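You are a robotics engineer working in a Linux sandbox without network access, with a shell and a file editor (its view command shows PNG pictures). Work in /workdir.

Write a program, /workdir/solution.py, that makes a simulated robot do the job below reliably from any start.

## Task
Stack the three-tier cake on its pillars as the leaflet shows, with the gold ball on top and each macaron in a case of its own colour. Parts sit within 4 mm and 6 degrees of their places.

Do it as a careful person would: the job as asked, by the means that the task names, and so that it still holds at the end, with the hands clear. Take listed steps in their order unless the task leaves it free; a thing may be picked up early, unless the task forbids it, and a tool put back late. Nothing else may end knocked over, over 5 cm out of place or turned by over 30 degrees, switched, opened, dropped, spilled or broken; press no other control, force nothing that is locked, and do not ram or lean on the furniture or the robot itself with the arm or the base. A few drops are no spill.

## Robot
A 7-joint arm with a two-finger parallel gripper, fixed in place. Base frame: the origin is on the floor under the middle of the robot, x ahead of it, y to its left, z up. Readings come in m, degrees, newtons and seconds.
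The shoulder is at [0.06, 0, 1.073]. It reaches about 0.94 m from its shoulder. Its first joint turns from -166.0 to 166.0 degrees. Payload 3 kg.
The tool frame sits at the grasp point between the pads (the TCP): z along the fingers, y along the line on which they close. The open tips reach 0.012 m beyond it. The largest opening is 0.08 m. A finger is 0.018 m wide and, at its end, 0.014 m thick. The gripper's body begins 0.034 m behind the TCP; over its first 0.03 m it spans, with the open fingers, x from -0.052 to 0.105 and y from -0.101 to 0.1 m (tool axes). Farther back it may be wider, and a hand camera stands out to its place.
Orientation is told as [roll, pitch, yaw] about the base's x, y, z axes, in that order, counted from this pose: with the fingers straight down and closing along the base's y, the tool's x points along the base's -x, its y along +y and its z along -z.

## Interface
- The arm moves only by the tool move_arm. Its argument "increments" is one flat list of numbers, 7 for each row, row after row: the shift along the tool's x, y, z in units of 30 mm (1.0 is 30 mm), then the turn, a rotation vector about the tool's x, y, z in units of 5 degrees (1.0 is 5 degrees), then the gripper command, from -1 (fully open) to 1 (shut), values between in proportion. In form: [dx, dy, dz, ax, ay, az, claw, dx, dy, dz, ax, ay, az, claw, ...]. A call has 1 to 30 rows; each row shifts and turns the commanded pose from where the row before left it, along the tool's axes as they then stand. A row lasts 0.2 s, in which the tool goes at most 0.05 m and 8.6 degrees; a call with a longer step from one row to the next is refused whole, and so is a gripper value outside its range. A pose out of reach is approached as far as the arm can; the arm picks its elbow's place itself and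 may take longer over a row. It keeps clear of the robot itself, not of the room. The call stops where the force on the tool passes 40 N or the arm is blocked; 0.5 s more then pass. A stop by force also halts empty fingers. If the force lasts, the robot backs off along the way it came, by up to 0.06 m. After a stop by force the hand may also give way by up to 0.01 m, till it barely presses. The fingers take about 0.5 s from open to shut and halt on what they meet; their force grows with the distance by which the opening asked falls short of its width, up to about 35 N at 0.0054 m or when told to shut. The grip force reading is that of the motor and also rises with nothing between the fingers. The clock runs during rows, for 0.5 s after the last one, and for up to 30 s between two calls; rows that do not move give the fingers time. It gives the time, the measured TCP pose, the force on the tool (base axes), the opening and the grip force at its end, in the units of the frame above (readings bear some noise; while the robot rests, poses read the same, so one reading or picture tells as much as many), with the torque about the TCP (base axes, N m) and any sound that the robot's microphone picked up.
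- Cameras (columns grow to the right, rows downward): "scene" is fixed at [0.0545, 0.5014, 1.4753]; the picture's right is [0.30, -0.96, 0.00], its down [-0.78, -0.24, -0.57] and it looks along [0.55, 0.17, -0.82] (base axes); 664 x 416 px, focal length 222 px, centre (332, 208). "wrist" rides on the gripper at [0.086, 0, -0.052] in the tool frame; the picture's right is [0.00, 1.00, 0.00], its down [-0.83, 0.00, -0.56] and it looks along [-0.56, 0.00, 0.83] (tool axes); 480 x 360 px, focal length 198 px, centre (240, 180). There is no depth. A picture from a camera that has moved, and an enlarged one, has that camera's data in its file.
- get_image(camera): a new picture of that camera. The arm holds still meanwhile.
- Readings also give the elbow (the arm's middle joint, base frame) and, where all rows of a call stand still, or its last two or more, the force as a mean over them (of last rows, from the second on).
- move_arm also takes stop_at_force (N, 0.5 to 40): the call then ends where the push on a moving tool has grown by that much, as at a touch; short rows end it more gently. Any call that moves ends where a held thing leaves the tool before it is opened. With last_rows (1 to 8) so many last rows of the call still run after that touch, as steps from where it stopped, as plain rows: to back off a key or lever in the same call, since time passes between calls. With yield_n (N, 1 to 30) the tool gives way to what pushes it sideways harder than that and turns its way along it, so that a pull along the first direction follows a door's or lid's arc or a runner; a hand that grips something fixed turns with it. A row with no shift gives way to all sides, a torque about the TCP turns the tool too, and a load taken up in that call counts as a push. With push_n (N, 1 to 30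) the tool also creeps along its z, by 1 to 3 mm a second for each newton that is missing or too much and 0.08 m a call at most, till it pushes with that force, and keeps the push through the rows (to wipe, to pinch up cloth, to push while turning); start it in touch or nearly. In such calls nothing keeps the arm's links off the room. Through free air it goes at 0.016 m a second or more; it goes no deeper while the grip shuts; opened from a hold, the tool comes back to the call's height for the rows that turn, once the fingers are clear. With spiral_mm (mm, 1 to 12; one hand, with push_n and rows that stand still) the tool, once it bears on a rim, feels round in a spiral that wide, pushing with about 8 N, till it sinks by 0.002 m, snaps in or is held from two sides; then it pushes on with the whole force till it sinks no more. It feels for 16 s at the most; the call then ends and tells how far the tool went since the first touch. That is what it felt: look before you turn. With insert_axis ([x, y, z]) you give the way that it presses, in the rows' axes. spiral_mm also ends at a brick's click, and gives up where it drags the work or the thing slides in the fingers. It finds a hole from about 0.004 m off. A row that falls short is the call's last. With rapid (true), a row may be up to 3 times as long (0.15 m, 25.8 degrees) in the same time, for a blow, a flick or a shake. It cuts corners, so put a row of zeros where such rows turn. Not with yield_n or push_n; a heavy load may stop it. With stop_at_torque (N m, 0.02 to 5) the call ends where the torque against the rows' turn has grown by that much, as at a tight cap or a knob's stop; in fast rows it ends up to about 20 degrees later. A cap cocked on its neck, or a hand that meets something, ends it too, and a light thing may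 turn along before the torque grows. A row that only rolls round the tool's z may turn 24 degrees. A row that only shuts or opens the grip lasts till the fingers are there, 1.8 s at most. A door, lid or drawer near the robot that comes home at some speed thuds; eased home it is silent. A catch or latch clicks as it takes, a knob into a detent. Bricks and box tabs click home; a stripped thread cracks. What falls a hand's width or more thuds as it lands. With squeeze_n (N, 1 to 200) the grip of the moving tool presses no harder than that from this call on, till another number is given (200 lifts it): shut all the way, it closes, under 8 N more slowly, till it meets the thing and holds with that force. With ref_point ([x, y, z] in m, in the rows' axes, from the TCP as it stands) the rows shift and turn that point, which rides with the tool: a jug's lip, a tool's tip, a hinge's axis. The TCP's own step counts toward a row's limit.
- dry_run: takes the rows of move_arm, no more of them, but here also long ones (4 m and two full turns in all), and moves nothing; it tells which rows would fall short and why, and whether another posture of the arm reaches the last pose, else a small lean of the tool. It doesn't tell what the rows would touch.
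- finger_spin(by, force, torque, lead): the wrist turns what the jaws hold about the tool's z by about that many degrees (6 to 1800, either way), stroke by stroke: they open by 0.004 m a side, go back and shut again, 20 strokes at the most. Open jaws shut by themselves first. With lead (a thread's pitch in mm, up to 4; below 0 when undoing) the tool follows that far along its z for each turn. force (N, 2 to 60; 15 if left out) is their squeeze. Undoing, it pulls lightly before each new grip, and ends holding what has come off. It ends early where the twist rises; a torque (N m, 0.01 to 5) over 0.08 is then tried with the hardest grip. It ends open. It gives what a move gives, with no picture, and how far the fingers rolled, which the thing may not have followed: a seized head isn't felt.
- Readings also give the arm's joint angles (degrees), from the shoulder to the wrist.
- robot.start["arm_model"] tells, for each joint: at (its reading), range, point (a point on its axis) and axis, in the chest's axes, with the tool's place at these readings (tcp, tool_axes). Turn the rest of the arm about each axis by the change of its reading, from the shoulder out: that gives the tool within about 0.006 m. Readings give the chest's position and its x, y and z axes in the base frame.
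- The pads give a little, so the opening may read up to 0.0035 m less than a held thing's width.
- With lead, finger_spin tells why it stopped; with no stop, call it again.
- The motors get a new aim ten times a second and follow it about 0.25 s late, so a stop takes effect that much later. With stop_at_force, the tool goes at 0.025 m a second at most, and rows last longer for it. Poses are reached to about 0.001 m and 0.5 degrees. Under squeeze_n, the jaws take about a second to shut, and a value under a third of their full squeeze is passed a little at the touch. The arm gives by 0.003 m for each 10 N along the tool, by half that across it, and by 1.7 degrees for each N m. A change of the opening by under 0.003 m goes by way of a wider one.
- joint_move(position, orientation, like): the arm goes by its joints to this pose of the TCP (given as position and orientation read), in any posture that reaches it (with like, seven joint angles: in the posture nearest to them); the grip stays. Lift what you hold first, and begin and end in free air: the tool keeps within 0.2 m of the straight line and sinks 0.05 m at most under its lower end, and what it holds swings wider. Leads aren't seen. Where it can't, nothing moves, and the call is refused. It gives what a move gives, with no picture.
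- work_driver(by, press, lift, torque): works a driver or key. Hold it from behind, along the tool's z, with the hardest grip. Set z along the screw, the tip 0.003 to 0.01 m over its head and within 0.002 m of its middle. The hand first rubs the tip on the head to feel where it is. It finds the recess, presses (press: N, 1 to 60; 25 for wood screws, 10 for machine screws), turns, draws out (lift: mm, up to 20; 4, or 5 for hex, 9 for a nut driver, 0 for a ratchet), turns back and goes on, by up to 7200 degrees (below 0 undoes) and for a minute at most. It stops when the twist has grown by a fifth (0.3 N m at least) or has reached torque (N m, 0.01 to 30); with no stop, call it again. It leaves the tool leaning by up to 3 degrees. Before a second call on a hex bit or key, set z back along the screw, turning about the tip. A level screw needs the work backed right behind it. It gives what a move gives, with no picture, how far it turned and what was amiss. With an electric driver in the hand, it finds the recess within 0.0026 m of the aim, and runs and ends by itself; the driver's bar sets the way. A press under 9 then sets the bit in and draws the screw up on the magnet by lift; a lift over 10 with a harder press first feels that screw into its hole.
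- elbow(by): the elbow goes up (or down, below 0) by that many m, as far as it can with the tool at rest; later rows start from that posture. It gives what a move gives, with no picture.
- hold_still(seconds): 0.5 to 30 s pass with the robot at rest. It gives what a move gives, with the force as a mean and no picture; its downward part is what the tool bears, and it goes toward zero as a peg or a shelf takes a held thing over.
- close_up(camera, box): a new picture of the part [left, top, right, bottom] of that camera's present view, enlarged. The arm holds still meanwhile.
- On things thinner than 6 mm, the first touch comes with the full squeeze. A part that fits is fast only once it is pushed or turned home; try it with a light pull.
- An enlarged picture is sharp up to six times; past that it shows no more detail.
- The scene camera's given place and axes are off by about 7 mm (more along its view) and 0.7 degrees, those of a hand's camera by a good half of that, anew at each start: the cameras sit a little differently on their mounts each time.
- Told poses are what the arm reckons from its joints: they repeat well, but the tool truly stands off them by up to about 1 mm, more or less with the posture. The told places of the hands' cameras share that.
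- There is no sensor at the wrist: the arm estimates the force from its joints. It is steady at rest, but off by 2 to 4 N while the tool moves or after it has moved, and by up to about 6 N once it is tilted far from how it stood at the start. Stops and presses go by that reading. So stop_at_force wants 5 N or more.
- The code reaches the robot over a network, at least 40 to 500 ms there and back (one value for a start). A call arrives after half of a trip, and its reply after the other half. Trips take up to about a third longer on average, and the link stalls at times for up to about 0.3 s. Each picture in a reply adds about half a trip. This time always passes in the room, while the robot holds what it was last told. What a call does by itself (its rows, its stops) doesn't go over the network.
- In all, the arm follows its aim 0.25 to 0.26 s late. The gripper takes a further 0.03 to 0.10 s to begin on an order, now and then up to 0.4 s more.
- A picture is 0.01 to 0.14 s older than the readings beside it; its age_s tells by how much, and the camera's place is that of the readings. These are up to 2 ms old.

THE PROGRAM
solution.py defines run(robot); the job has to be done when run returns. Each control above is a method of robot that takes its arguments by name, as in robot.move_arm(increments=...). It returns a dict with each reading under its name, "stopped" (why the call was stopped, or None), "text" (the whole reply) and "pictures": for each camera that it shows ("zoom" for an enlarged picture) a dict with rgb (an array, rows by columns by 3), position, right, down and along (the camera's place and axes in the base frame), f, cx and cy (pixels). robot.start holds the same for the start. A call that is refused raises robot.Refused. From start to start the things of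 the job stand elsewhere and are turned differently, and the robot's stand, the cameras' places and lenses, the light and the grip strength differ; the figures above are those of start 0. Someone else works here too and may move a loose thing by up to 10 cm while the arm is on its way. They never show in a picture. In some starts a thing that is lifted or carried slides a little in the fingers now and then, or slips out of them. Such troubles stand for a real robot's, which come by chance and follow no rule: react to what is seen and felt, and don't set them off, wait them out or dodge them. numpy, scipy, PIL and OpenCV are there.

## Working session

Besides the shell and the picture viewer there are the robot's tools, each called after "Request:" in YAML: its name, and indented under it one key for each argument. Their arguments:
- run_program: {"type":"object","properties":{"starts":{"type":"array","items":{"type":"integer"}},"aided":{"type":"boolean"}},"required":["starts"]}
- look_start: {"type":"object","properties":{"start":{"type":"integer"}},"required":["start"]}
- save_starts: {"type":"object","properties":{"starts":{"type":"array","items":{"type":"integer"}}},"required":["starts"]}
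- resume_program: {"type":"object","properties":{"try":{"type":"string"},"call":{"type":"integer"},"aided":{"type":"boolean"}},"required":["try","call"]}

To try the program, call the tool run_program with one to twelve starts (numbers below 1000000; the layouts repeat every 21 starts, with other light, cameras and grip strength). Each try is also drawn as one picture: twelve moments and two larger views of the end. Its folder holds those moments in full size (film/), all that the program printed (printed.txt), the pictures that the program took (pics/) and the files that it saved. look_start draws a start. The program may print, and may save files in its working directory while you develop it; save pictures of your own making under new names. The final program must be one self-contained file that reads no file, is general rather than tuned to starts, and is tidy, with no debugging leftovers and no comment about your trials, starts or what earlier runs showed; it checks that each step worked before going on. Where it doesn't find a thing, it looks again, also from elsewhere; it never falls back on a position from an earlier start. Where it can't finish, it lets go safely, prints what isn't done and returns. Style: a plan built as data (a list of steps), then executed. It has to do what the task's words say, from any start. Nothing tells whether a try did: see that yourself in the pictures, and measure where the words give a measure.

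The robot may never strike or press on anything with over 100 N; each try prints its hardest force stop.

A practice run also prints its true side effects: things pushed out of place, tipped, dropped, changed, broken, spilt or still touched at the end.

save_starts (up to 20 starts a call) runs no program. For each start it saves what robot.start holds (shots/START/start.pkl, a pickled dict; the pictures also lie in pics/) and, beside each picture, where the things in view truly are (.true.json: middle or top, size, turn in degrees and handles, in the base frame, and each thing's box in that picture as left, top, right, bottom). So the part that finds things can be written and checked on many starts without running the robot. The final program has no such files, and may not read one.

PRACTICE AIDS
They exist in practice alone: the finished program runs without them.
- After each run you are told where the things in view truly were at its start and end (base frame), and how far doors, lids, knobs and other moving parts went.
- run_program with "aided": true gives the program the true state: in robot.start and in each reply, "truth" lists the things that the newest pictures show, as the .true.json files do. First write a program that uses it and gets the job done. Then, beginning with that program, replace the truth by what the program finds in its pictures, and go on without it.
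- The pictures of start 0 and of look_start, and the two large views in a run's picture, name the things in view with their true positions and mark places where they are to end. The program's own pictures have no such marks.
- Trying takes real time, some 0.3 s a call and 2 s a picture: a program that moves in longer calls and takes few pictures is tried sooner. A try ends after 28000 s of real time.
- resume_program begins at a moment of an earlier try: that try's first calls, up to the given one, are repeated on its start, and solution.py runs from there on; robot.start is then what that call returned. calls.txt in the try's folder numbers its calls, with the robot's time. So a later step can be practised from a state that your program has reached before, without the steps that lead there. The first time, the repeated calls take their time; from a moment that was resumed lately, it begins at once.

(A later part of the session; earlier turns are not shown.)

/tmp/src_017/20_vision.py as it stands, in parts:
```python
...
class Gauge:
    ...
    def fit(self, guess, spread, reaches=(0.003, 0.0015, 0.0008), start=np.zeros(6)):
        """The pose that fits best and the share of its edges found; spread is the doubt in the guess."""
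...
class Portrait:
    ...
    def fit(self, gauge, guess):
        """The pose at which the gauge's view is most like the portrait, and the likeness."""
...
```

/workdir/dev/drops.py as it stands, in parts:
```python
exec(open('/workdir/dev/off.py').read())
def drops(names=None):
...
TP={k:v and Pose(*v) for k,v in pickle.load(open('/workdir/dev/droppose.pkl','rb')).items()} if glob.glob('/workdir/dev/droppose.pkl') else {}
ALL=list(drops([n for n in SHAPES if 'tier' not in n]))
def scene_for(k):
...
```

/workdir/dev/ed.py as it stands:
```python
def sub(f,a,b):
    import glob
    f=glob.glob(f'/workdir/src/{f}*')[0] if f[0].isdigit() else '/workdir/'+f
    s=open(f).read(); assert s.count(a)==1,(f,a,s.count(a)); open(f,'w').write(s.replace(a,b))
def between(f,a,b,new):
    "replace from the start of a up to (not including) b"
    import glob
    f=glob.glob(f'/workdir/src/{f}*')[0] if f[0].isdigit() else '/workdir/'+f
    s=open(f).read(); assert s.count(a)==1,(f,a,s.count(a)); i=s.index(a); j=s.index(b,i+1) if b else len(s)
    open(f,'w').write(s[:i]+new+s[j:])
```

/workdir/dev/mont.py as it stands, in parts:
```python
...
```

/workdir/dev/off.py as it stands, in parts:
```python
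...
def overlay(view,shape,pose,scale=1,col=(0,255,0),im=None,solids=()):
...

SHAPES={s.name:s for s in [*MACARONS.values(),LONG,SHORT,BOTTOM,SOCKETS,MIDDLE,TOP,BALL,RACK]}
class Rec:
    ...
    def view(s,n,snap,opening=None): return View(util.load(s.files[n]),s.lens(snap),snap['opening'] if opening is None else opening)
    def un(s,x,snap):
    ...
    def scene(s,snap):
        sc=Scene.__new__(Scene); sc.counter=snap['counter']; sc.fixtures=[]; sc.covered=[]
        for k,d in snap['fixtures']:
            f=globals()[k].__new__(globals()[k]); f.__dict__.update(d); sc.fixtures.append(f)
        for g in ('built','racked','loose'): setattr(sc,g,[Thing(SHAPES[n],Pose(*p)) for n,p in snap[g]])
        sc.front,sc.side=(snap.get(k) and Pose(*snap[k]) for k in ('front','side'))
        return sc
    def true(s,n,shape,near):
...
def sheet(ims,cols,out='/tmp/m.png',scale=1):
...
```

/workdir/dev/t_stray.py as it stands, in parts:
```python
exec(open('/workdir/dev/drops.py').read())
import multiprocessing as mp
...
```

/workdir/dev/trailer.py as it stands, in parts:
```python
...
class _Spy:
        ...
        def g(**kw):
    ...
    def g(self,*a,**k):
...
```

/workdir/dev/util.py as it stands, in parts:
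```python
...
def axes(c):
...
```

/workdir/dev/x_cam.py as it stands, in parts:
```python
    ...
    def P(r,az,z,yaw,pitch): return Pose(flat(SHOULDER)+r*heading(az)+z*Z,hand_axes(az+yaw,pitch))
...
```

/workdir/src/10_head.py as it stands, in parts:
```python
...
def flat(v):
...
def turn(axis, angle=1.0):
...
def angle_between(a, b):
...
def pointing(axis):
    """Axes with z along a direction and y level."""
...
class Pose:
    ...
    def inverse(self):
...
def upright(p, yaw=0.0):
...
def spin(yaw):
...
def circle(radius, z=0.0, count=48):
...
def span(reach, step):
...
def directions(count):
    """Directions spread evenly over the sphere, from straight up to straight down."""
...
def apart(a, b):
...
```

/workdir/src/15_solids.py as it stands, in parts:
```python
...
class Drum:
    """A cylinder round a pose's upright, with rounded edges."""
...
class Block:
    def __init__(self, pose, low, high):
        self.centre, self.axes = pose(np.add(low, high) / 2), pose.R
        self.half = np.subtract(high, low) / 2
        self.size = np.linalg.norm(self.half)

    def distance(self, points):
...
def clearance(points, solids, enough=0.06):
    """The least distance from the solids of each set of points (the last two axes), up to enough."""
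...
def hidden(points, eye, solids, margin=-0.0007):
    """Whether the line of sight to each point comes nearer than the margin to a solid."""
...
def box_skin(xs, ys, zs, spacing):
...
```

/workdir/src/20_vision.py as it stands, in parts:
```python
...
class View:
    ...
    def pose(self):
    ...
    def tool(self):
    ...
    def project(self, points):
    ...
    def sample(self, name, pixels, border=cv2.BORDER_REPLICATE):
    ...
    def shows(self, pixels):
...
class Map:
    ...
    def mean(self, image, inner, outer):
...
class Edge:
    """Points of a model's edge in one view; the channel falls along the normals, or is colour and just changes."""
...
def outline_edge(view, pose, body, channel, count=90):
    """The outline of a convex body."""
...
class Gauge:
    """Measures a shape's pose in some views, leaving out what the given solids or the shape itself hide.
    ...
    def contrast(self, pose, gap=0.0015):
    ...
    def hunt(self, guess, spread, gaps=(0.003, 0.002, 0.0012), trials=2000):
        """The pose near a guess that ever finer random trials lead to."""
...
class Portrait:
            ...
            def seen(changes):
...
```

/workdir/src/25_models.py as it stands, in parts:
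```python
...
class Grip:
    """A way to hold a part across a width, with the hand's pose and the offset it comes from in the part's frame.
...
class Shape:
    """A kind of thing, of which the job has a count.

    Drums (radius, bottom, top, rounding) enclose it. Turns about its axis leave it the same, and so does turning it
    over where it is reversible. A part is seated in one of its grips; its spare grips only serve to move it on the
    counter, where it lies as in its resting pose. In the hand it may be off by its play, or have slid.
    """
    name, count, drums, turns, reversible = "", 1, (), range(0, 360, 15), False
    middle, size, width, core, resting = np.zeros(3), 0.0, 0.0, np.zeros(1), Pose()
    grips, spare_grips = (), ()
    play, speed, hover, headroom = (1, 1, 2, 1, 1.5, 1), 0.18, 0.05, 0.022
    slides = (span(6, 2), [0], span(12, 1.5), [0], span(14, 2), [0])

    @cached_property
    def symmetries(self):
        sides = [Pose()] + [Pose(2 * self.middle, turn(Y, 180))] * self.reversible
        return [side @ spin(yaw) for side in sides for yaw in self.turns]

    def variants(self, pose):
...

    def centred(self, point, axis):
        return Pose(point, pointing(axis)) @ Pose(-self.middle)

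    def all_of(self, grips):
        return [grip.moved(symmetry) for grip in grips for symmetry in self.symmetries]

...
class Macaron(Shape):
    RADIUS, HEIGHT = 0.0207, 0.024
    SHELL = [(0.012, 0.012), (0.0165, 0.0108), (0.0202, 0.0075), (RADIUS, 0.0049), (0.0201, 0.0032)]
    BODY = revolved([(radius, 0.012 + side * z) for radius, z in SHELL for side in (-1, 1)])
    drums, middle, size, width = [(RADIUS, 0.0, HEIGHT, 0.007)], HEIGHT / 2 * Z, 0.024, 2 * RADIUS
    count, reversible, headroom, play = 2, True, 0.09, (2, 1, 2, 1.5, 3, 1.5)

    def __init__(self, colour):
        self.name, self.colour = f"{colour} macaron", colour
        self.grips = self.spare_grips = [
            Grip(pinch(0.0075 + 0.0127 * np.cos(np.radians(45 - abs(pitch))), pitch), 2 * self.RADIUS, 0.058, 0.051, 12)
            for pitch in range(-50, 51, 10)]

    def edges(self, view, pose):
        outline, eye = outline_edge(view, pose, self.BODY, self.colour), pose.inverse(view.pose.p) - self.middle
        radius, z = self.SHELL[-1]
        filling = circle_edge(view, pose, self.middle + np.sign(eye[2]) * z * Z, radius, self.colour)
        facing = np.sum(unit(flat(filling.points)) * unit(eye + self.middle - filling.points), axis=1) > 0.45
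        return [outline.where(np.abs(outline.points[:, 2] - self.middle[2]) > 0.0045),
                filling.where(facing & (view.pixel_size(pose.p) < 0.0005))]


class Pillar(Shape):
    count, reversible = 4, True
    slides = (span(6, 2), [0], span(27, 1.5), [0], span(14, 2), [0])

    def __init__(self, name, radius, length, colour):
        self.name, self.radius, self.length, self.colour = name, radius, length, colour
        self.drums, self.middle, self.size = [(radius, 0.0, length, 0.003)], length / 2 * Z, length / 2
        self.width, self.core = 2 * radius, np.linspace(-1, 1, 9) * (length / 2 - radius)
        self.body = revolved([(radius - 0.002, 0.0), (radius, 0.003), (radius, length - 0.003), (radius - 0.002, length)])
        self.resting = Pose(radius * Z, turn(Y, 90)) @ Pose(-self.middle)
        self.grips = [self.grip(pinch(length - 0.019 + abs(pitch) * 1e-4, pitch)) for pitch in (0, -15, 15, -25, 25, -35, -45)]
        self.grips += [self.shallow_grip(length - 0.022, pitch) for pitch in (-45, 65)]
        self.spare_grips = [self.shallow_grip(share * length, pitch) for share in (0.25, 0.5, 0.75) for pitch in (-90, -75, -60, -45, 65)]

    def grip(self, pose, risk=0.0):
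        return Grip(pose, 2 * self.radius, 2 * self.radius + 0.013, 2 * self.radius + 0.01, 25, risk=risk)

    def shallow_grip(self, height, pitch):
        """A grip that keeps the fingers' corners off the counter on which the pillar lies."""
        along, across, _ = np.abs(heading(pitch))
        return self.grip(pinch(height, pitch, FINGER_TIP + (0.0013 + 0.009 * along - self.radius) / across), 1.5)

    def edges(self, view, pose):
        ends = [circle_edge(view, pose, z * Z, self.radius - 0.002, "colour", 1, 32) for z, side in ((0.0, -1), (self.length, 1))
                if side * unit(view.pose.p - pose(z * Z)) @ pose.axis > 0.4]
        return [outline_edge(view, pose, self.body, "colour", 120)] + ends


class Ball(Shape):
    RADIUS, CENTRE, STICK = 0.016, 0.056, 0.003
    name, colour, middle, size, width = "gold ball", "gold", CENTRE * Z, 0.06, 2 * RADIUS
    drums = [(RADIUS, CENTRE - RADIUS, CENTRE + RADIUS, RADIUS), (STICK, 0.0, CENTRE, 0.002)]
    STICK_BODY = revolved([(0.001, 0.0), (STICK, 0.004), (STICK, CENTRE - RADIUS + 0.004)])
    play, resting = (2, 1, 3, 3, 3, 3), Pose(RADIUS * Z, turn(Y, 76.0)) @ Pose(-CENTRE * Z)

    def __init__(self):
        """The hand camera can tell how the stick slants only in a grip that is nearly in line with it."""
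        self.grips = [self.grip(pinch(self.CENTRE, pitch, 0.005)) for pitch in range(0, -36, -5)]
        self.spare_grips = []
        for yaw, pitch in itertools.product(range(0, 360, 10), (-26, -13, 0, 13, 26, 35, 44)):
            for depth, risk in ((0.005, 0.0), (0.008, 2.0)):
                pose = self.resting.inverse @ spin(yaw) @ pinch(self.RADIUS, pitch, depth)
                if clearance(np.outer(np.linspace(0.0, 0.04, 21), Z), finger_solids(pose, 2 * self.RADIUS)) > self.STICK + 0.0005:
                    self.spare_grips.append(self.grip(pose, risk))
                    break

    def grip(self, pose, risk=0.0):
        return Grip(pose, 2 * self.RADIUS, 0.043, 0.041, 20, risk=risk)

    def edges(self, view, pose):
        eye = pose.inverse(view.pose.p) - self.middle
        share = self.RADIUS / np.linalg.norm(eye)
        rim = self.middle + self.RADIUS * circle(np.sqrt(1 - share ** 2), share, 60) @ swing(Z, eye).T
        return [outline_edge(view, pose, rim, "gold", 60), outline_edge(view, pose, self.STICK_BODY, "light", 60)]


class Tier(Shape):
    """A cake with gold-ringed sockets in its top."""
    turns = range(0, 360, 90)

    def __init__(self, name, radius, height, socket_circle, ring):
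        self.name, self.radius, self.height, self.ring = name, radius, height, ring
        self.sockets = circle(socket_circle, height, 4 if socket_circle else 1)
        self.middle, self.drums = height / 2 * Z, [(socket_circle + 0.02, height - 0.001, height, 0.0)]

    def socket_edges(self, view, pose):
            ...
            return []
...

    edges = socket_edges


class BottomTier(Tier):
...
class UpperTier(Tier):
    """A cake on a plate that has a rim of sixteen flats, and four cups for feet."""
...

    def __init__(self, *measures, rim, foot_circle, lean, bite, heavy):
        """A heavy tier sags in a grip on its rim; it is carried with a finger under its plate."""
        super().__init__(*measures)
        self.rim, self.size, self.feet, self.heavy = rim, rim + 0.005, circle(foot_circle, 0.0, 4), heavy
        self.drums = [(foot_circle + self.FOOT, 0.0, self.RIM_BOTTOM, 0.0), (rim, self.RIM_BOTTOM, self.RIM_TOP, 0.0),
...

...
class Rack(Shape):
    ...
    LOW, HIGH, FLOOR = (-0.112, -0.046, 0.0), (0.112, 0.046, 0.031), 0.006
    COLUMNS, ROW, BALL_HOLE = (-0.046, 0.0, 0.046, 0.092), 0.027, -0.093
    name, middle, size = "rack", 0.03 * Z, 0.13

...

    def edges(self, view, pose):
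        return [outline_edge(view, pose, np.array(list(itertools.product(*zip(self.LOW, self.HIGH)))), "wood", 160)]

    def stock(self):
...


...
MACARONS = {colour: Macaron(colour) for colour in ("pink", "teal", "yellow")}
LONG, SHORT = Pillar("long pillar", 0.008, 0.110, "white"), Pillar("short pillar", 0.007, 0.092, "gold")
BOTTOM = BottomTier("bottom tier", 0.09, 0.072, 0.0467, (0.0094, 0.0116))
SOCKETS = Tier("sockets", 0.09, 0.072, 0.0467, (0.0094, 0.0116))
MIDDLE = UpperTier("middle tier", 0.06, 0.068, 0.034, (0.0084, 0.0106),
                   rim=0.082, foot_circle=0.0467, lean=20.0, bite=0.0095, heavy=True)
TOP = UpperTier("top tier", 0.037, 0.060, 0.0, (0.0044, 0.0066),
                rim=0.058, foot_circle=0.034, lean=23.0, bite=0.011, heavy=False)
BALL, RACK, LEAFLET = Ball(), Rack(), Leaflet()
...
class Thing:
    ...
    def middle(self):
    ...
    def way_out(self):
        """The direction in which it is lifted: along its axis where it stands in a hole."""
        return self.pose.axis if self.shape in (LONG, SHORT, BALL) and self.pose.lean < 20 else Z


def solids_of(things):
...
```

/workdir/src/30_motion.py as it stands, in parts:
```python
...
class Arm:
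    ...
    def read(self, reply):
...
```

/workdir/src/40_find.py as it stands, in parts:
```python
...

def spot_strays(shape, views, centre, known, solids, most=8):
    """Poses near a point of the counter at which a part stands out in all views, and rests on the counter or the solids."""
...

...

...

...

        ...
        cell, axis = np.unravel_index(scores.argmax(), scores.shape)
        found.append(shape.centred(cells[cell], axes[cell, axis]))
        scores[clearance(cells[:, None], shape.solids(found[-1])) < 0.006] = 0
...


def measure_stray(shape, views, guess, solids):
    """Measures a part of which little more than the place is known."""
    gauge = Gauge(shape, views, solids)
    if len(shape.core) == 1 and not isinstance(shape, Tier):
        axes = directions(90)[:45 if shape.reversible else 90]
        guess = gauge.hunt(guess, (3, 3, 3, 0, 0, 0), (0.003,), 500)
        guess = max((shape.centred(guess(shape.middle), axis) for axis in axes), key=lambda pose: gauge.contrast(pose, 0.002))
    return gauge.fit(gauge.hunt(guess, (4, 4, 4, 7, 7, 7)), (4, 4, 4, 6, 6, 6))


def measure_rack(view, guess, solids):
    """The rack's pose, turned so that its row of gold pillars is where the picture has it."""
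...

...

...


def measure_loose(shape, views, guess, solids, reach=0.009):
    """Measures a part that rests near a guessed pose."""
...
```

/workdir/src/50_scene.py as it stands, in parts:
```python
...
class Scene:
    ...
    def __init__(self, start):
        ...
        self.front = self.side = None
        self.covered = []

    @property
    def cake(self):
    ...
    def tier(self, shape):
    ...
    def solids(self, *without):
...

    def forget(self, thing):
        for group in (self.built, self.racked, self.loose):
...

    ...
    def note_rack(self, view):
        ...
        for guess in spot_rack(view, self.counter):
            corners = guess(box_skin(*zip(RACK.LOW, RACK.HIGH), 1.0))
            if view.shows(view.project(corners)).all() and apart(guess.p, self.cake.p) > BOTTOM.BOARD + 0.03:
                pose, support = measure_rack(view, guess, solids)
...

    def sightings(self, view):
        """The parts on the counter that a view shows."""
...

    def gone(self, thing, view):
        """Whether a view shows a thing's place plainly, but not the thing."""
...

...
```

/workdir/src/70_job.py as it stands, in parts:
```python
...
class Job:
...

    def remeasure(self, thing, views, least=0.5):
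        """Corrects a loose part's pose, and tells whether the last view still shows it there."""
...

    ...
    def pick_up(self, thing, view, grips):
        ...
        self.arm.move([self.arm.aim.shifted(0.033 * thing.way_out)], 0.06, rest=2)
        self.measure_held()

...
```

```bash
cd /workdir && cat > /tmp/d.py <<'EOF'
exec(open('/workdir/dev/drops.py').read())
np.set_printoptions(precision=1)
import collections
def both(sh):
    class B(type(sh)):
        def edges(s,v,p):
            E=type(sh).edges(s,v,p); return [Edge(e.view,e.points,e.normals,'colour' if e.channel==sh.colour else e.channel) for e in E]
    b=B.__new__(B); b.__dict__.update(sh.__dict__); return b
ALT={n:both(s) for n,s in SHAPES.items() if 'macaron' in n or 'ball' in n}
S=collections.defaultdict(list)
def rec(kind,sh,res,t):
    for alt,(p,s) in enumerate(res):
        c=p(.036*Z) if sh is BALL else p(sh.middle)
        S[kind,sh.name[:4],alt].append([s,np.linalg.norm((c-t['centre'])[:2])*1e3,abs(c-t['centre'])[2]*1e3,min(abs(p.lean-t['tilt']),abs(180-p.lean-t['tilt']))])
for d in sorted(glob.glob('runs/017_start*')+glob.glob('runs/019_start*')):
    R=Rec(d)
    for it in R.items:
        if 'after' not in it: continue
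        sn=it['before']; sc=R.scene(sn)
        if it['name']=='check' and it['args'][1][1] in ALT:
            th=R.un(it['args'][1],sn); V=[R.view(n,sn,.08) for n in range(sn['pic']+1,it['after']['pic']+1)]
            t=R.true(it['after']['pic'],th.shape,th.middle)
            if t: rec('check',th.shape,[Gauge(sh,V,sc.solids()).fit(upright(th.pose.p),(3,3,3,3,3,2)) for sh in (th.shape,ALT[th.shape.name])],t)
        if it['name']=='remeasure' and it['args'][0][1] in ALT and len(it['args'][1])==2 and it['result']:
            th=R.un(it['args'][0],sn); V=R.un(it['args'][1],sn); t=R.true(it['args'][1][-1][1],th.shape,th.middle)
            sol=solids_of([x for x in sc.built+sc.racked+sc.loose if apart(x.middle,th.middle)>.01])
            if t: rec('loose',th.shape,[measure_loose(sh,V,th.pose,sol,.0045) for sh in (th.shape,ALT[th.shape.name])],t)
        if it['name']=='measure_held' and sn['held'][0][0] in ALT:
            v=R.view(it['after']['pic'],sn); h=Thing(SHAPES[sn['held'][0][0]],Pose(*sn['held'][0][1])); g=Pose(*sn['pose'])@h.pose; t=R.true(it['after']['pic'],h.shape,g.p)
            if t: rec('held',h.shape,[Gauge(sh,[v],frame=v.tool.R,pivot=h.pose.inverse.p).fit(g,sh.play) for sh in (h.shape,ALT[h.shape.name])],t)
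np.set_printoptions(precision=2)
for k in sorted(S): a=np.array(S[k]); print(k,len(a),'sup min/med',a[:,0].min().round(2),np.median(a[:,0]).round(2),'err med',np.median(a[:,1:],0),'p90',np.percentile(a[:,1:],90,0))
EOF
OMP_NUM_THREADS=1 python3 /tmp/d.py
```

```text
('check', 'gold', 0) 1 sup min/med 0.82 0.82 err med [19.69 13.85 64.44] p90 [19.69 13.85 64.44]
('check', 'gold', 1) 1 sup min/med 0.98 0.98 err med [18.72 13.18 68.73] p90 [18.72 13.18 68.73]
('check', 'pink', 0) 12 sup min/med 0.74 0.88 err med [1.58 0.59 0.59] p90 [343.47   7.01   1.41]
('check', 'pink', 1) 12 sup min/med 0.95 0.99 err med [1.63 0.63 0.56] p90 [343.37   7.16   0.99]
('check', 'teal', 0) 12 sup min/med 0.65 0.81 err med [1.05 0.75 0.63] p90 [1.44 1.   0.88]
('check', 'teal', 1) 12 sup min/med 0.93 0.99 err med [1.14 0.67 0.44] p90 [1.58 1.04 0.65]
('check', 'yell', 0) 11 sup min/med 0.47 0.58 err med [0.82 0.88 0.89] p90 [1.43 1.47 1.29]
('check', 'yell', 1) 11 sup min/med 0.97 0.99 err med [0.85 0.79 0.67] p90 [1.53 1.41 1.03]
('held', 'gold', 0) 31 sup min/med 0.56 0.98 err med [2.08 0.49 0.78] p90 [2.5  1.19 8.92]
('held', 'gold', 1) 31 sup min/med 0.59 0.98 err med [1.93 0.48 0.6 ] p90 [2.31 0.96 8.95]
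('held', 'pink', 0) 30 sup min/med 0.76 0.99 err med [45.92 17.39  1.18] p90 [535.72  95.49   3.56]
('held', 'pink', 1) 30 sup min/med 0.99 1.0 err med [45.74 17.25  0.85] p90 [535.82  96.12   3.02]
('held', 'teal', 0) 29 sup min/med 0.8 1.0 err med [1.06 0.55 0.71] p90 [1.64 1.4  1.33]
('held', 'teal', 1) 29 sup min/med 0.75 1.0 err med [1.01 0.75 0.53] p90 [1.53 1.46 1.29]
('held', 'yell', 0) 30 sup min/med 0.56 0.99 err med [1.16 0.98 0.85] p90 [1.83 1.56 2.6 ]
('held', 'yell', 1) 30 sup min/med 0.94 1.0 err med [1.09 0.66 0.66] p90 [1.77 1.2  1.75]
('loose', 'gold', 0) 19 sup min/med 0.76 1.0 err med [1.31 0.16 0.29] p90 [1.78 0.67 2.86]
('loose', 'gold', 1) 19 sup min/med 0.84 1.0 err med [1.28 0.21 0.46] p90 [1.69 0.75 2.85]
('loose', 'pink', 0) 18 sup min/med 0.95 1.0 err med [89.83  2.15  2.06] p90 [552.74  10.54   5.1 ]
('loose', 'pink', 1) 18 sup min/med 1.0 1.0 err med [89.7   1.64  1.71] p90 [552.72  10.9    5.71]
('loose', 'teal', 0) 17 sup min/med 0.94 1.0 err med [0.89 0.98 1.23] p90 [1.38 2.18 2.59]
('loose', 'teal', 1) 17 sup min/med 1.0 1.0 err med [0.97 0.64 1.15] p90 [1.38 1.85 1.87]
('loose', 'yell', 0) 18 sup min/med 0.9 1.0 err med [0.95 1.96 1.19] p90 [1.79 2.75 4.01]
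('loose', 'yell', 1) 18 sup min/med 0.94 1.0 err med [0.93 1.12 0.84] p90 [1.62 1.99 3.06]
```

```bash
cd /workdir && grep -h " track " runs/017_*/log.txt | awk '{print $4}' | sort -n | awk '{a[NR]=$1} END{print "track",NR,a[1],a[2],a[3],a[int(NR/20)],a[int(NR/2)]}'; for s in "long pillar" "short pillar" "middle tier" "top tier" "gold ball"; do echo -n "$s: "; grep -h "remeasure $s" runs/01[79]_*/log.txt | sed -e 's/.*\(True\|False\) \[[0-9.]*, \([0-9.]*\)\].*/\2/' | sort -n | head -14 | tr '\n' ' '; echo; done; grep -h "check" runs/017_*/log.txt | grep -v TROUBLE | awk '$4<0.9' | grep dyaw | cut -c1-140
cat > /tmp/e.py <<'EOF'
exec(open('/workdir/dev/ed.py').read())
# shapes
sub('25','''    counter, where it lies as in its resting pose. In the hand it may be off by its play, or have slid.
    """''','''    counter, where it lies as in its resting pose. In the hand it may be off by its play, or have slid. Once dropped,
    it is sought by its colour, width and core, in each of its attitudes, till a sure share of its edges is seen.
    """''')
sub('25','''    middle, size, width, core, resting = np.zeros(3), 0.0, 0.0, np.zeros(1), Pose()
    grips, spare_grips = (), ()
''','''    middle, size, resting, grips, spare_grips = np.zeros(3), 0.0, Pose(), (), ()
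    colour, width, core, attitudes, sure = "", 0.0, np.zeros(1), [pointing(axis) for axis in directions(90)], 0.8
''')
sub('25','''    def centred(self, point, axis):
        return Pose(point, pointing(axis)) @ Pose(-self.middle)''','''    def centred(self, point, attitude):
        return Pose(point, attitude) @ Pose(-self.middle)''')
sub('25','count, reversible, headroom, play = 2, True, 0.09,','count, reversible, headroom, play = 2, True, 0.04,')
sub('25','outline_edge(view, pose, self.BODY, self.colour)','outline_edge(view, pose, self.BODY, "colour")')
sub('25','z * Z, radius, self.colour)','z * Z, radius, "colour")')
sub('25','outline_edge(view, pose, rim, "gold", 60)','outline_edge(view, pose, rim, "colour", 60)')
sub('25','''    count, reversible = 4, True
''','''    count, reversible, attitudes, sure = 4, True, (), 0.75
''')
sub('25','''    turns = range(0, 360, 90)

    def __init__(self, name, radius, height, socket_circle, ring):
        self.name, self.radius, self.height, self.ring = name, radius, height, ring
        self.sockets = circle(socket_circle, height, 4 if socket_circle else 1)
        self.middle, self.drums = height / 2 * Z, [(socket_circle + 0.02, height - 0.001, height, 0.0)]
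''','''    turns, attitudes, sure = range(0, 360, 90), [turn(Z, yaw) for yaw in range(0, 90, 5)], 0.5

    def __init__(self, name, radius, height, socket_circle, ring, socket_depth):
        self.name, self.radius, self.height, self.ring, self.socket_depth = name, radius, height, ring, socket_depth
        self.sockets = circle(socket_circle, height, 4 if socket_circle else 1)
        self.socket_floors = [Pose(socket - socket_depth * Z) for socket in self.sockets]
        self.middle, self.drums = height / 2 * Z, [(socket_circle + 0.02, height - 0.001, height, 0.0)]
''')
sub('25','''rim, foot_circle, lean, bite, heavy):''','''colour, rim, foot_circle, lean, bite, heavy):''')
sub('25','''        self.rim, self.size, self.feet''','''        self.colour, self.width = colour, 2 * self.radius
        self.rim, self.size, self.feet''')
sub('25','''BOTTOM = BottomTier("bottom tier", 0.09, 0.072, 0.0467, (0.0094, 0.0116))
SOCKETS = Tier("sockets", 0.09, 0.072, 0.0467, (0.0094, 0.0116))
MIDDLE = UpperTier("middle tier", 0.06, 0.068, 0.034, (0.0084, 0.0106),
                   rim=0.082,''','''BOTTOM, SOCKETS = (kind("bottom tier", 0.09, 0.072, 0.0467, (0.0094, 0.0116), 0.060) for kind in (BottomTier, Tier))
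MIDDLE = UpperTier("middle tier", 0.06, 0.068, 0.034, (0.0084, 0.0106), 0.048,
                   colour="white", rim=0.082,''')
sub('25','''(0.0044, 0.0066),
                rim=0.058,''','''(0.0044, 0.0066), 0.040,
                colour="blue", rim=0.058,''')
sub('25','COLUMNS, ROW, BALL_HOLE = (-0.046, 0.0, 0.046, 0.092), 0.027, -0.093','COLUMNS, ROW = (-0.046, 0.0, 0.046, 0.092), 0.027')
sub('25','''        """The direction in which it is lifted: along its axis where it stands in a hole."""
        return self.pose.axis if self.shape in (LONG, SHORT, BALL) and self.pose.lean < 20 else Z''','''        """The direction in which it is lifted: along its axis where it may stand in a hole."""
        return self.pose.axis if self.shape in (LONG, SHORT, BALL) and self.pose.lean < 25 else Z''')
# finders
sub('40','shape.centred(cells[cell], axes[cell, axis])','shape.centred(cells[cell], pointing(axes[cell, axis]))')
sub('40','known, solids, most=8)','known, solids, most=5)')
between('40','def measure_stray(','def measure_rack(','''def measure_stray(shape, views, guess, solids):
    """Measures a part of which little more than the place is known."""
    gauge = Gauge(shape, views, solids)
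    if shape.attitudes:
        centre = gauge.hunt(guess, (6, 6, 3, 0, 0, 0), (0.003, 0.002), 500)(shape.middle)
        guess = max((shape.centred(centre, attitude) for attitude in shape.attitudes), key=lambda pose: gauge.contrast(pose, 0.002))
    pose, support = gauge.fit(gauge.hunt(guess, (4, 4, 4, 7, 7, 7)), (4, 4, 4, 6, 6, 6))
    return pose if isinstance(shape, Tier) else min(shape.variants(pose), key=lambda variant: variant.lean).unspun, support


''')
# scene
sub('50','''        self.covered = []

''','''        self.covered, self.cases = [], []

''')
sub('50','''    def forget(self, thing):''','''    def missing(self, shape):
        """Whether fewer parts of a shape are known than the job has."""
        return sum(thing.shape is shape for thing in self.built + self.racked + self.loose) < shape.count

    def forget(self, thing):''')
between('50','    def gone(self',None,'''    def support(self, thing, view):
        """How well a view bears a thing out; middling where it doesn't show the thing's place plainly."""
        points, solids = thing.pose(thing.shape.skin), self.solids(thing)
        in_plain_view = (angle_between(view.pose.p - thing.middle, Z) < 40 and view.shows(view.project(points)).all()
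                         and hidden(points, view.pose.p, solids).mean() < 0.3)
        return Gauge(thing.shape, [view], solids).fit(thing.pose, (2, 2, 2, 2, 2, 2))[1] if in_plain_view else 0.5

    def note(self, view):
        """Brings the loose things and the rack up to date with a view; where two would overlap, the surer or larger counts."""
        self.note_rack(view)
        supports = {thing: self.support(thing, view) for thing in self.loose}
        doubtful = self.sightings(view) + [thing for thing in self.loose if 0.4 <= supports[thing] < 0.8]
        self.loose = [thing for thing in self.loose if supports[thing] >= 0.8]
        for thing in sorted(doubtful, key=lambda thing: not isinstance(thing.shape, Tier)):
            if clearance(thing.middle[None], solids_of(self.racked[:1] + self.loose)) > 0.003:
                self.loose.append(thing)

    def nests(self, shape):
        """Poses in the holes and hollows into which a part may have dropped."""
        if isinstance(shape, Macaron):
            return [self.cake @ spin(yaw) @ Pose(self.cases[0][1]) for yaw in range(0, 360, 30)]
        holes = [rack.pose @ place for rack in self.racked[:1] for _, place in RACK.stock()]
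        holes += [tier.pose @ floor for tier in self.built if isinstance(tier.shape, Tier) for floor in tier.shape.socket_floors]
        return holes if isinstance(shape, Pillar) else []

    def strays(self, shape, views, point, seat):
        """Where a lost part may lie near a point, the likeliest first; the board's gold is first masked, as it drowns the rest."""
        parts = [thing for thing in self.built if not isinstance(thing.shape, Tier)] + self.racked[1:] + self.loose
        known = [thing.pose(thing.shape.skin) for thing in parts] + [block.corners for block in self.fixtures]
        known += [self.cake(place + circle(BOTTOM.CASE_RADIUS)) for colour, place in self.cases if MACARONS[colour] is shape]
        solids, board = self.solids(), self.cake(circle(BOTTOM.BOARD, BOTTOM.BOARD_TOP))

        def vacant(pose):
            return apart(pose.p, point) < 0.36 and clearance(pose(shape.middle)[None], solids_of(parts)) > 0.004

        def tinted(pose):
            return np.mean([view.sample(shape.colour, view.project(pose(shape.middle + circle(shape.width / 4)))) for view in views]) > 0.3

        guesses = [pose for masks in (known + [board], known) for pose in spot_strays(shape, views, point, masks, solids)]
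        found = [measure_stray(shape, views, guess, solids) for guess in guesses + self.nests(shape) + [seat] if vacant(guess)]
        things = []
        for pose, support in sorted(found, key=lambda entry: -entry[1]):
            if support > 0.55 and vacant(pose) and tinted(pose) and clearance(pose(shape.middle)[None], solids_of(things)) > 0:
                things.append(Thing(shape, pose))
        return things[:4]
''')
sub('15','''        self.size = np.linalg.norm(self.half)
''','''        self.size, self.corners = np.linalg.norm(self.half), pose(list(itertools.product(*zip(low, high))))
''')
sub('25','''outline_edge(view, pose, np.array(list(itertools.product(*zip(self.LOW, self.HIGH)))), "wood", 160)''','''outline_edge(view, pose, self.solids(Pose())[0].corners, "wood", 160)''')
sub('50','''            corners = guess(box_skin(*zip(RACK.LOW, RACK.HIGH), 1.0))
            if view.shows(view.project(corners)).all()''','''            if view.shows(view.project(RACK.solids(guess)[0].corners)).all()''')
sub('dev/off.py','''f.__dict__.update(d); sc.fixtures.append(f)''','''f.__dict__.update(d)
            if k=='Block': f.corners=Pose(f.centre,f.axes)(box_skin(*zip(-f.half,f.half),1.0)); sc.fixtures.append(f)
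        sc.scene_camera=Drum(Pose([0,3,3]),.05,0,.1); sc.cases=next((i['result'] for i in s.items if i['name']=='survey' and 'result' in i),[])''')
sub('dev/off.py','BOTTOM,SOCKETS,MIDDLE','BOTTOM,MIDDLE')
EOF
python3 /tmp/e.py
cat > dev/t_stray.py <<'EOF'
exec(open('/workdir/dev/drops.py').read())
import multiprocessing as mp
def one(k):
    tag,R,it=ALL[k]; sn=it['before']; sc=scene_for(k); shape=SHAPES[it['shape']]; t=time.time()
    V=[R.view(n,sn,.08) for n in it['wide']]; tp=TP[tag]; c=tp(shape.middle)
    C=sc.strays(shape,V,flat(it['at'])+sc.counter*Z,Pose(*it['seat']))
    rank=[j for j,th in enumerate(C) if np.linalg.norm(th.middle-c)<.012]; txt=f'{len(C)} rank {rank}'
    ok=False
    if rank and it['zoom']:
        Vz=[R.view(n,sn,.08) for n in it['zoom']]; p,s=measure_stray(shape,Vz,C[rank[0]].pose,sc.solids())
        e,a=np.linalg.norm(p(shape.middle)-c)*1e3,min(angle_between(p.axis,v.axis) for v in shape.variants(tp)); txt+=f' close {s:.2f} {e:.1f}mm {a:.0f}d'; ok=e<3 and a<8 and s>shape.sure
    return f"{k:2d} {tag:5s} {shape.name[:6]:6s} z{(c[2]-sc.counter)*1e3:3.0f} t{tp.lean:3.0f} {'OK ' if ok else 'BAD'} {txt} {time.time()-t:.0f}s"
if __name__=='__main__':
    ks=[int(a) for a in sys.argv[1:]] or range(len(ALL))
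    with mp.Pool(2) as P: res=P.map(one,ks,1)
    print('\n'.join(res))
EOF
export OMP_NUM_THREADS=1; time python3 dev/t_stray.py > /tmp/o.txt; grep -c OK /tmp/o.txt; grep -v "OK .*rank \[0\]" /tmp/o.txt
```

```text
track 102 0.61 0.62 0.64 0.64 0.88
long pillar: 0.9 0.92 0.92 0.92 0.92 0.92 0.93 0.93 0.93 0.93 0.93 0.93 0.93 0.93 
short pillar: 0.89 0.91 0.91 0.92 0.92 0.93 0.93 0.94 0.95 0.95 0.96 0.96 0.96 0.96 
middle tier: 0.56 0.81 0.81 0.83 0.84 0.86 0.86 0.86 0.87 0.87 0.87 0.87 0.88 0.88 
top tier: 0.15 0.86 0.87 0.88 0.88 0.89 0.89 0.89 0.9 0.9 0.91 0.92 0.92 0.92 
gold ball: 0.82 0.96 0.97 0.98 0.98 0.98 0.98 0.99 0.99 0.99 0.99 0.99 1.0 1.0 
[473 p119] check 0.81 off seat [ 0.9  0.6 -0.3] err [-0.1  0.1 -0.1] tilt 0.3/0 dyaw 0.5 (0.6)
[567 p146] check 0.79 off seat [ 0.1 -0.1 -0.5] err [-0.6  0.8  0.4] tilt 0.5/0 dyaw -0.3 (0.5)
[488 p123] check 0.79 off seat [ 0.1 -0.5  0. ] err [ 1.9 -0.   0.8] tilt 0.5/0 dyaw -0.4 (0.6)
[476 p119] check 0.78 off seat [ 0.1 -1.3 -1. ] err [-0.2 -1.5  0.2] tilt 0.7/0 dyaw -0.2 (0.6)
49
 0 21.0  yellow z 19 t  1 BAD 4 rank [0] close 0.75 1.9mm 21d 28s
 1 21.1  pink m z 13 t  0 BAD 1 rank [0] close 0.84 0.3mm 11d 18s
 6 21.6  long p z 85 t  0 OK  3 rank [0, 2] close 0.93 0.0mm 0d 18s
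 7 21.7  short  z  7 t 91 BAD 4 rank [] 17s
10 21.10 short  z 46 t  0 OK  4 rank [1] close 0.96 0.0mm 0d 19s
30 26.10 short  z 13 t 80 BAD 4 rank [] 19s
31 26.11 gold b z 15 t 76 BAD 4 rank [0] close 0.74 0.1mm 101d 19s
32 27.0  yellow z 21 t 90 BAD 3 rank [] 22s
40 27.10 short  z 59 t  0 BAD 3 rank [] 18s
42 29.0  yellow z 24 t  1 BAD 4 rank [1] close 0.63 5.3mm 20d 25s
49 30.0  yellow z 24 t179 OK  4 rank [1] close 0.95 0.8mm 2d 23s
50 30.3  long p z 67 t  0 BAD 1 rank [0] close 0.50 11.3mm 24d 17s
51 30.4  long p z127 t  0 BAD 1 rank [0] close 0.83 12.3mm 1d 16s
54 30.7  short  z 51 t  5 OK  4 rank [1] close 0.95 0.2mm 0d 17s
real	8m43.617s
user	14m12.659s
sys	2m18.644s
```

```bash
cd /workdir && cat > /tmp/d.py <<'EOF'
exec(open('/workdir/dev/drops.py').read())
np.set_printoptions(precision=0)
import multiprocessing as mp
def one(k):
    tag,R,it=ALL[k]; sn=it['before']; sc=scene_for(k); shape=SHAPES[it['shape']]; tp=TP[tag]; c=tp(shape.middle)
    V=[R.view(n,sn,.08) for n in it['wide']]; Vz=[R.view(n,sn,.08) for n in it['zoom']]
    got=[]; f=spot_strays
    def g(*a): r=f(*a); got.append([int(np.linalg.norm(p(shape.middle)-c)*1e3) for p in r]); return r
    globals()['spot_strays']=g
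    C=sc.strays(shape,V,flat(it['at'])+sc.counter*Z,Pose(*it['seat'])); globals()['spot_strays']=f
    th=min(C,key=lambda t:np.linalg.norm(t.middle-c)); p=th.pose; o=[]
    for _ in range(3):
        p,s=measure_stray(shape,Vz,p,sc.solids()); o.append(f"{s:.2f} {np.linalg.norm(p(shape.middle)-c)*1e3:.0f}mm {min(angle_between(p.axis,v.axis) for v in shape.variants(tp)):.0f}d")
    print(k,got,int(np.linalg.norm(th.middle-c)*1e3),o,'true wide %.2f close %.2f'%(measure_stray(shape,V,tp,sc.solids())[1],Gauge(shape,Vz,sc.solids()).fit(tp,(2,2,2,2,2,2))[1]))
    return [cv2.resize(overlay(v,shape,p,solids=sc.solids()),(200,150),interpolation=cv2.INTER_AREA) for v in Vz]
with mp.Pool(2) as P: ims=sum(P.map(one,(0,1,7,31,32,42,50,51),1),[])
sheet(ims,6)
EOF
OMP_NUM_THREADS=1 python3 /tmp/d.py
```

```text
1 [[3, 107, 24, 107, 256], [3, 107, 24, 107, 266]] 0 ['0.84 0mm 11d', '1.00 0mm 0d', '1.00 0mm 1d'] true wide 0.99 close 1.00
7 [[13, 50, 58, 42, 103], [5, 216, 46, 242, 53]] 56 ['0.55 46mm 40d', '0.65 36mm 16d', '0.86 27mm 1d'] true wide 0.92 close 0.99
32 [[3, 156, 31, 253, 285], [95, 99, 102, 218, 100]] 13 ['1.00 0mm 0d', '1.00 0mm 0d', '1.00 0mm 0d'] true wide 1.00 close 1.00
50 [[155, 137, 146, 190, 148], [155, 57, 146, 190, 106]] 4 ['0.50 11mm 24d', '0.52 14mm 25d', '0.52 14mm 26d'] true wide 0.60 close 0.94
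0 [[1, 26, 161, 171, 190], [1, 103, 250, 152, 278]] 0 ['0.75 2mm 21d', '0.79 3mm 34d', '0.87 1mm 2d'] true wide 0.99 close 1.00
31 [[7, 131, 80, 104, 96], [7, 236, 131, 80, 104]] 0 ['0.74 0mm 101d', '0.73 0mm 102d', '0.74 0mm 102d'] true wide 0.94 close 1.00
42 [[18, 242, 228, 179, 244], [17, 210, 98, 202, 119]] 1 ['0.63 5mm 20d', '0.85 1mm 32d', '0.95 1mm 3d'] true wide 0.84 close 0.99
51 [[207, 186, 197, 175, 191], [5, 207, 186, 197, 177]] 0 ['0.83 12mm 1d', '0.85 12mm 1d', '0.87 12mm 1d'] true wide 0.85 close 0.95
```

View /tmp/m.png

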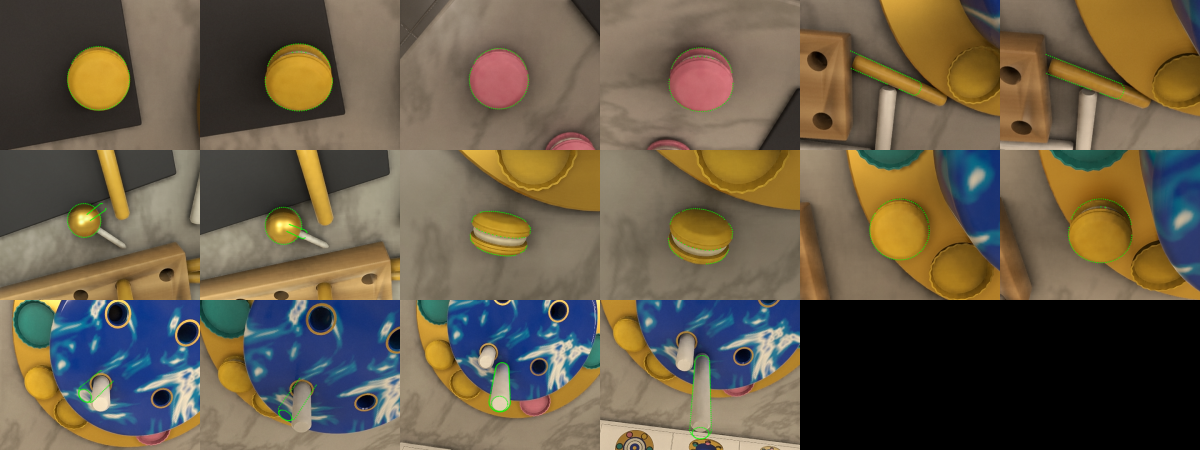

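```bash
cd /workdir && cat > /tmp/e.py <<'EOF'
exec(open('/workdir/dev/ed.py').read())
between('40','def measure_stray(','def measure_rack(','''def measure_stray(shape, views, guess, solids, rounds=1):
    """Measures a part of which little more than the place is known."""
    gauge, pose = Gauge(shape, views, solids), guess
    for _ in range(rounds):
        rough = gauge.hunt(pose, (5, 5, 4, 7, 7, 7))
        rivals = sorted(shape.lookalikes(rough), key=lambda rival: -gauge.contrast(rival, 0.002))[:3]
        starts = [pose, rough] + [gauge.hunt(rival, (2, 2, 2, 4, 4, 4), (0.002, 0.0012), 600) for rival in rivals]
        pose, support = max((gauge.fit(start, (4, 4, 4, 6, 6, 6)) for start in starts), key=lambda found: found[1])
    return pose if isinstance(shape, Tier) else min(shape.variants(pose), key=lambda variant: variant.lean).unspun, support


''')
sub('25','''it is sought by its colour, width and core, in each of its attitudes, till''','''it is sought by its colour, width and core, in any of its attitudes, till''')
sub('25','''np.zeros(1), [pointing(axis) for axis in directions(90)], 0.8''','''np.zeros(1), (), 0.85''')
sub('25','''    def all_of(self''','''    def lookalikes(self, pose):
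        """Other poses that may be taken for this one at first sight."""
        return [self.centred(pose(self.middle), attitude) for attitude in self.attitudes]

    def all_of(self''')
sub('25','''    count, reversible, headroom, play = 2, True, 0.04, (2, 1, 2, 1.5, 3, 1.5)
''','''    count, reversible, headroom, play = 2, True, 0.04, (2, 1, 2, 1.5, 3, 1.5)
    attitudes = [pointing(axis) for axis in directions(90)[:45]]
''')
sub('25','count, reversible, attitudes, sure = 4, True, (), 0.75','count, reversible, sure = 4, True, 0.8')
sub('25','''    def grip(self, pose, risk=0.0):
        return Grip(pose, 2 * self.radius,''','''    def lookalikes(self, pose):
        return [pose @ Pose(shift * Z) for shift in span(0.04, 0.004)]

    def grip(self, pose, risk=0.0):
        return Grip(pose, 2 * self.radius,''')
sub('25','''@ Pose(-CENTRE * Z)

''','''@ Pose(-CENTRE * Z)
    attitudes = [turn(Z, yaw) @ turn(Y, tilt) for tilt in (0, 55, 76, 100, 130, 180) for yaw in range(0, 360, 10 if tilt % 180 else 360)]

''')
sub('25','''for yaw in range(0, 90, 5)], 0.5''','''for yaw in range(0, 90, 5)], 0.7''')
sub('dev/t_stray.py','C[rank[0]].pose,sc.solids())','C[rank[0]].pose,sc.solids(),3)')
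sub('dev/t_stray.py','-c)<.012]','-c)<.02]')
EOF
python3 /tmp/e.py
export OMP_NUM_THREADS=1; (time python3 dev/t_stray.py > /tmp/o.txt) > /tmp/time.txt 2>&1 &
sleep 1; echo started
```

```text
started
```

```bash
cd /workdir && sed -n '/== long pillar 3/,/== long pillar 4/p' runs/017_start1/log.txt | cut -c1-170 | tail -32; sed -n '/== short pillar 1/,/== short pillar 2/p' runs/017_start1/log.txt | grep -E "lower|measure_held|track|check" | cut -c1-170; grep -c "lower False" runs/017_*/log.txt
```

```text
[334 p88] TROUBLE Trouble it doesn't sit right
[337 p88] == long pillar 3 into the bottom tier
[341 p90] remeasure long pillar True [0.93, 0.9] err [-7.8  4.7 10.3] tilt 4.7/0 (0.1)
[341 p90] choose_grips 6 [309.1 477.3 856.1] r 0.54 q [62.  9. 33. 82.] lean 5 (0.1)
[345 p91] remeasure long pillar True [0.97, 0.96] err [-0.8  1.7  0.9] tilt 0.6/0 (0.1)
[352 p92] measure_held [0.87, 0.89] open 15.4 g21.2 in hand [ 1.4  0.4 39.8] axis [-0.5  0.6] err [-1.6  1.6  0.2] tilt 1.1/0 (0.2)
[355 p93] measure_held [0.93, 0.93] open 15.4 g20.8 in hand [ 1.4  0.6 39.3] axis [-0.4  0.6] err [-2.2  1.1  1.2] tilt 0.1/1 (0.1)
[356 p94] track 0.8 moved [ 0.1  0.3 -1.2] -0.1 (0.2)
[359 p94]    stopped: stopped in row 5: the force on the tool changed by as much as was asked; the commanded pose now lies on the ro [-1.3, -1.6, 1.2]
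[359 p94] lower False off [-0.4  0.7 60.1] F [-1.3 -1.6  1.2] hand [314.8 474.7 906.1] r 0.54 q [62.  0. 37. 62.] lean 1 (0.0)
[361 p95] measure_held [0.95, 0.96] open 15.4 g21.5 in hand [ 1.2  0.7 39.2] axis [-0.   0.5] err [-2.7  1.4  0.4] tilt 0.5/1 (0.1)
[362 p96] track 0.81 moved [ 0.3  0.3 -1.2] -0.2 (0.2)
[365 p96]    stopped: stopped in row 5: the force on the tool changed by as much as was asked; the commanded pose now lies on the ro [-0.7, 0.2, 0.5]
[365 p96] lower False off [-0.2  0.8 60. ] F [-0.7  0.2  0.5] hand [315.2 474.9 906. ] r 0.54 q [62.  1. 38. 61.] lean 1 (0.0)
[367 p97] measure_held [0.96, 0.9] open 15.4 g21.2 in hand [ 1.4  0.6 38.9] axis [0.  0.4] err [-3.   0.5  0.7] tilt 0.1/1 (0.1)
[368 p98] track 0.81 moved [ 0.1  0.2 -1.1] -0.1 (0.2)
[371 p98]    stopped: stopped in row 5: the force on the tool changed by as much as was asked; the commanded pose now lies on the ro [-2.0, -0.8, 0.9]
[371 p98] lower False off [ 0.3 -0.2 61.2] F [-2.  -0.8  0.9] hand [317.6 474.3 907. ] r 0.54 q [61.  0. 38. 61.] lean 0 (0.0)
[373 p99] measure_held [0.95, 0.95] open 15.4 g21.0 in hand [ 1.4  0.7 39.1] axis [-0.1  0.4] err [-3.2  1.   0.6] tilt 0.2/1 (0.1)
[374 p100] track 0.81 moved [ 0.2  0.3 -1.3] -0.1 (0.2)
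[377 p100]    stopped: stopped in row 4: the force on the tool changed by as much as was asked; the commanded pose now lies on the ro [-0.3, -0.2, 1.4]
[377 p100] lower False off [-0.7  0.7 61.3] F [-0.3 -0.2  1.4] hand [316.2 476.3 907. ] r 0.54 q [62.  1. 38. 61.] lean 1 (0.0)
[379 p101] measure_held [0.98, 0.98] open 15.4 g21.5 in hand [ 1.1  0.7 39.1] axis [0.3 0.4] err [-2.4  1.1  1.2] tilt 0.2/1 (0.1)
[380 p102] track 0.82 moved [ 0.2  0.3 -1.3] -0.2 (0.2)
[383 p102]    stopped: stopped in row 5: the force on the tool changed by as much as was asked; the commanded pose now lies on the ro [-0.6, -0.2, 0.7]
[383 p102] lower False off [ 0.3  0.7 60.6] F [-0.6 -0.2  0.7] hand [314.5 476.5 906.3] r 0.54 q [62.  1. 38. 62.] lean 1 (0.0)
[385 p103] measure_held [0.97, 0.92] open 15.4 g21.0 in hand [ 1.1  0.9 38.9] axis [1.5 0.3] err [-1.7  1.3  1.1] tilt 0.7/0 (0.1)
[386 p104] track 0.81 moved [ 0.   0.3 -1.3] -0.2 (0.2)
[391 p104] lower True off [-0.5  0.1  1.3] F [-1.4 -1.6  3.4] hand [313.6 474.3 846.8] r 0.54 q [62.  3. 32. 60.] lean 2 (0.0)
[396 p104] let_go [0.314, 0.474, 0.807] t0 (0.0)
[400 p106] check 0.98 off seat [-0.1  0.4 -0.2] err [-0.5  1.5  0.6] tilt 0.1/0 (0.3)
[400 p106] == long pillar 4 into the bottom tier
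[582 p150] measure_held [0.84, 0.94] open 13.3 g21.2 in hand [-3.2  0.2 40.8] axis [4.9 0.1] err [-1.9  5.1  0.5] tilt 4.8/0 (0.2)
[585 p151] measure_held [0.99, 0.97] open 13.3 g21.1 in hand [-2.5 -0.5 40.9] axis [ 2.6 -0. ] err [-3.2  3.2 -0.6] tilt 2.0/4 (0.2)
[586 p152] track 0.86 moved [-0.2  0.1 -0.1] 0.0 (0.2)
[589 p152] lower False off [ 0.1  0.1 47.1] F [-1.1  1.4  0.2] hand [ 360.4  508.1 1000.5] r 0.59 q [ 60.  -3.  55. -73.] lean 3 (0.0)
[591 p153] measure_held [0.99, 0.99] open 13.3 g21.6 in hand [-2.5 -0.4 41.4] axis [ 2.  -0.1] err [-3.   3.8 -0.1] tilt 0.5/2 (0.1)
[592 p154] track 0.85 moved [-0.3  0.2 -0.3] -0.0 (0.2)
[595 p154] lower False off [ 0.3  0.1 47. ] F [-1.2 -0.2  0.3] hand [ 360.9  507.7 1000.6] r 0.59 q [ 60.  -2.  55. -73.] lean 2 (0.0)
[597 p155] measure_held [0.99, 0.98] open 13.3 g20.8 in hand [-2.4 -0.2 41.3] axis [ 1.8 -0.3] err [-2.8  3.  -0.2] tilt 0.2/2 (0.2)
[598 p156] track 0.83 moved [-0.4 -0.1 -0.2] -0.1 (0.2)
[601 p156] lower False off [-0.2  0.4 47. ] F [-0.5 -1.4  0.4] hand [ 362.4  508.1 1000.6] r 0.59 q [ 60.  -2.  55. -74.] lean 2 (0.0)
[603 p157] measure_held [0.94, 0.96] open 13.3 g20.7 in hand [-2.5 -0.1 41.5] axis [ 1.8 -0.2] err [-3.   3.7 -0.3] tilt 0.2/2 (0.2)
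[604 p158] track 0.84 moved [-0.3 -0.1 -0.3] -0.1 (0.2)
[607 p158] lower False off [ 0.7  0.7 47.2] F [-1.9  0.2  1.4] hand [ 362.7  510.  1000.9] r 0.59 q [ 60.  -2.  55. -73.] lean 2 (0.0)
[609 p159] measure_held [0.97, 0.98] open 13.3 g20.9 in hand [-2.9 -0.3 41.5] axis [ 2.1 -0.2] err [-3.3  3.5 -0.6] tilt 0.9/1 (0.2)
[610 p160] track 0.84 moved [-0.2 -0.  -0.2] -0.1 (0.2)
[615 p160] lower True off [-0.2 -0.3  0.4] F [-0.7  0.4 -2.1] hand [359.8 509.2 954.2] r 0.59 q [ 60.  -3.  49. -72.] lean 2 (0.0)
[624 p162] check 0.99 off seat [-0.2 -0.7 -0.4] err [-0.8  1.3  0.3] tilt 0.4/0 (0.3)
runs/017_start0/log.txt:4
runs/017_start1/log.txt:9
runs/017_start3/log.txt:0
runs/017_start4/log.txt:2
runs/017_start7/log.txt:1
runs/017_start9/log.txt:0
```

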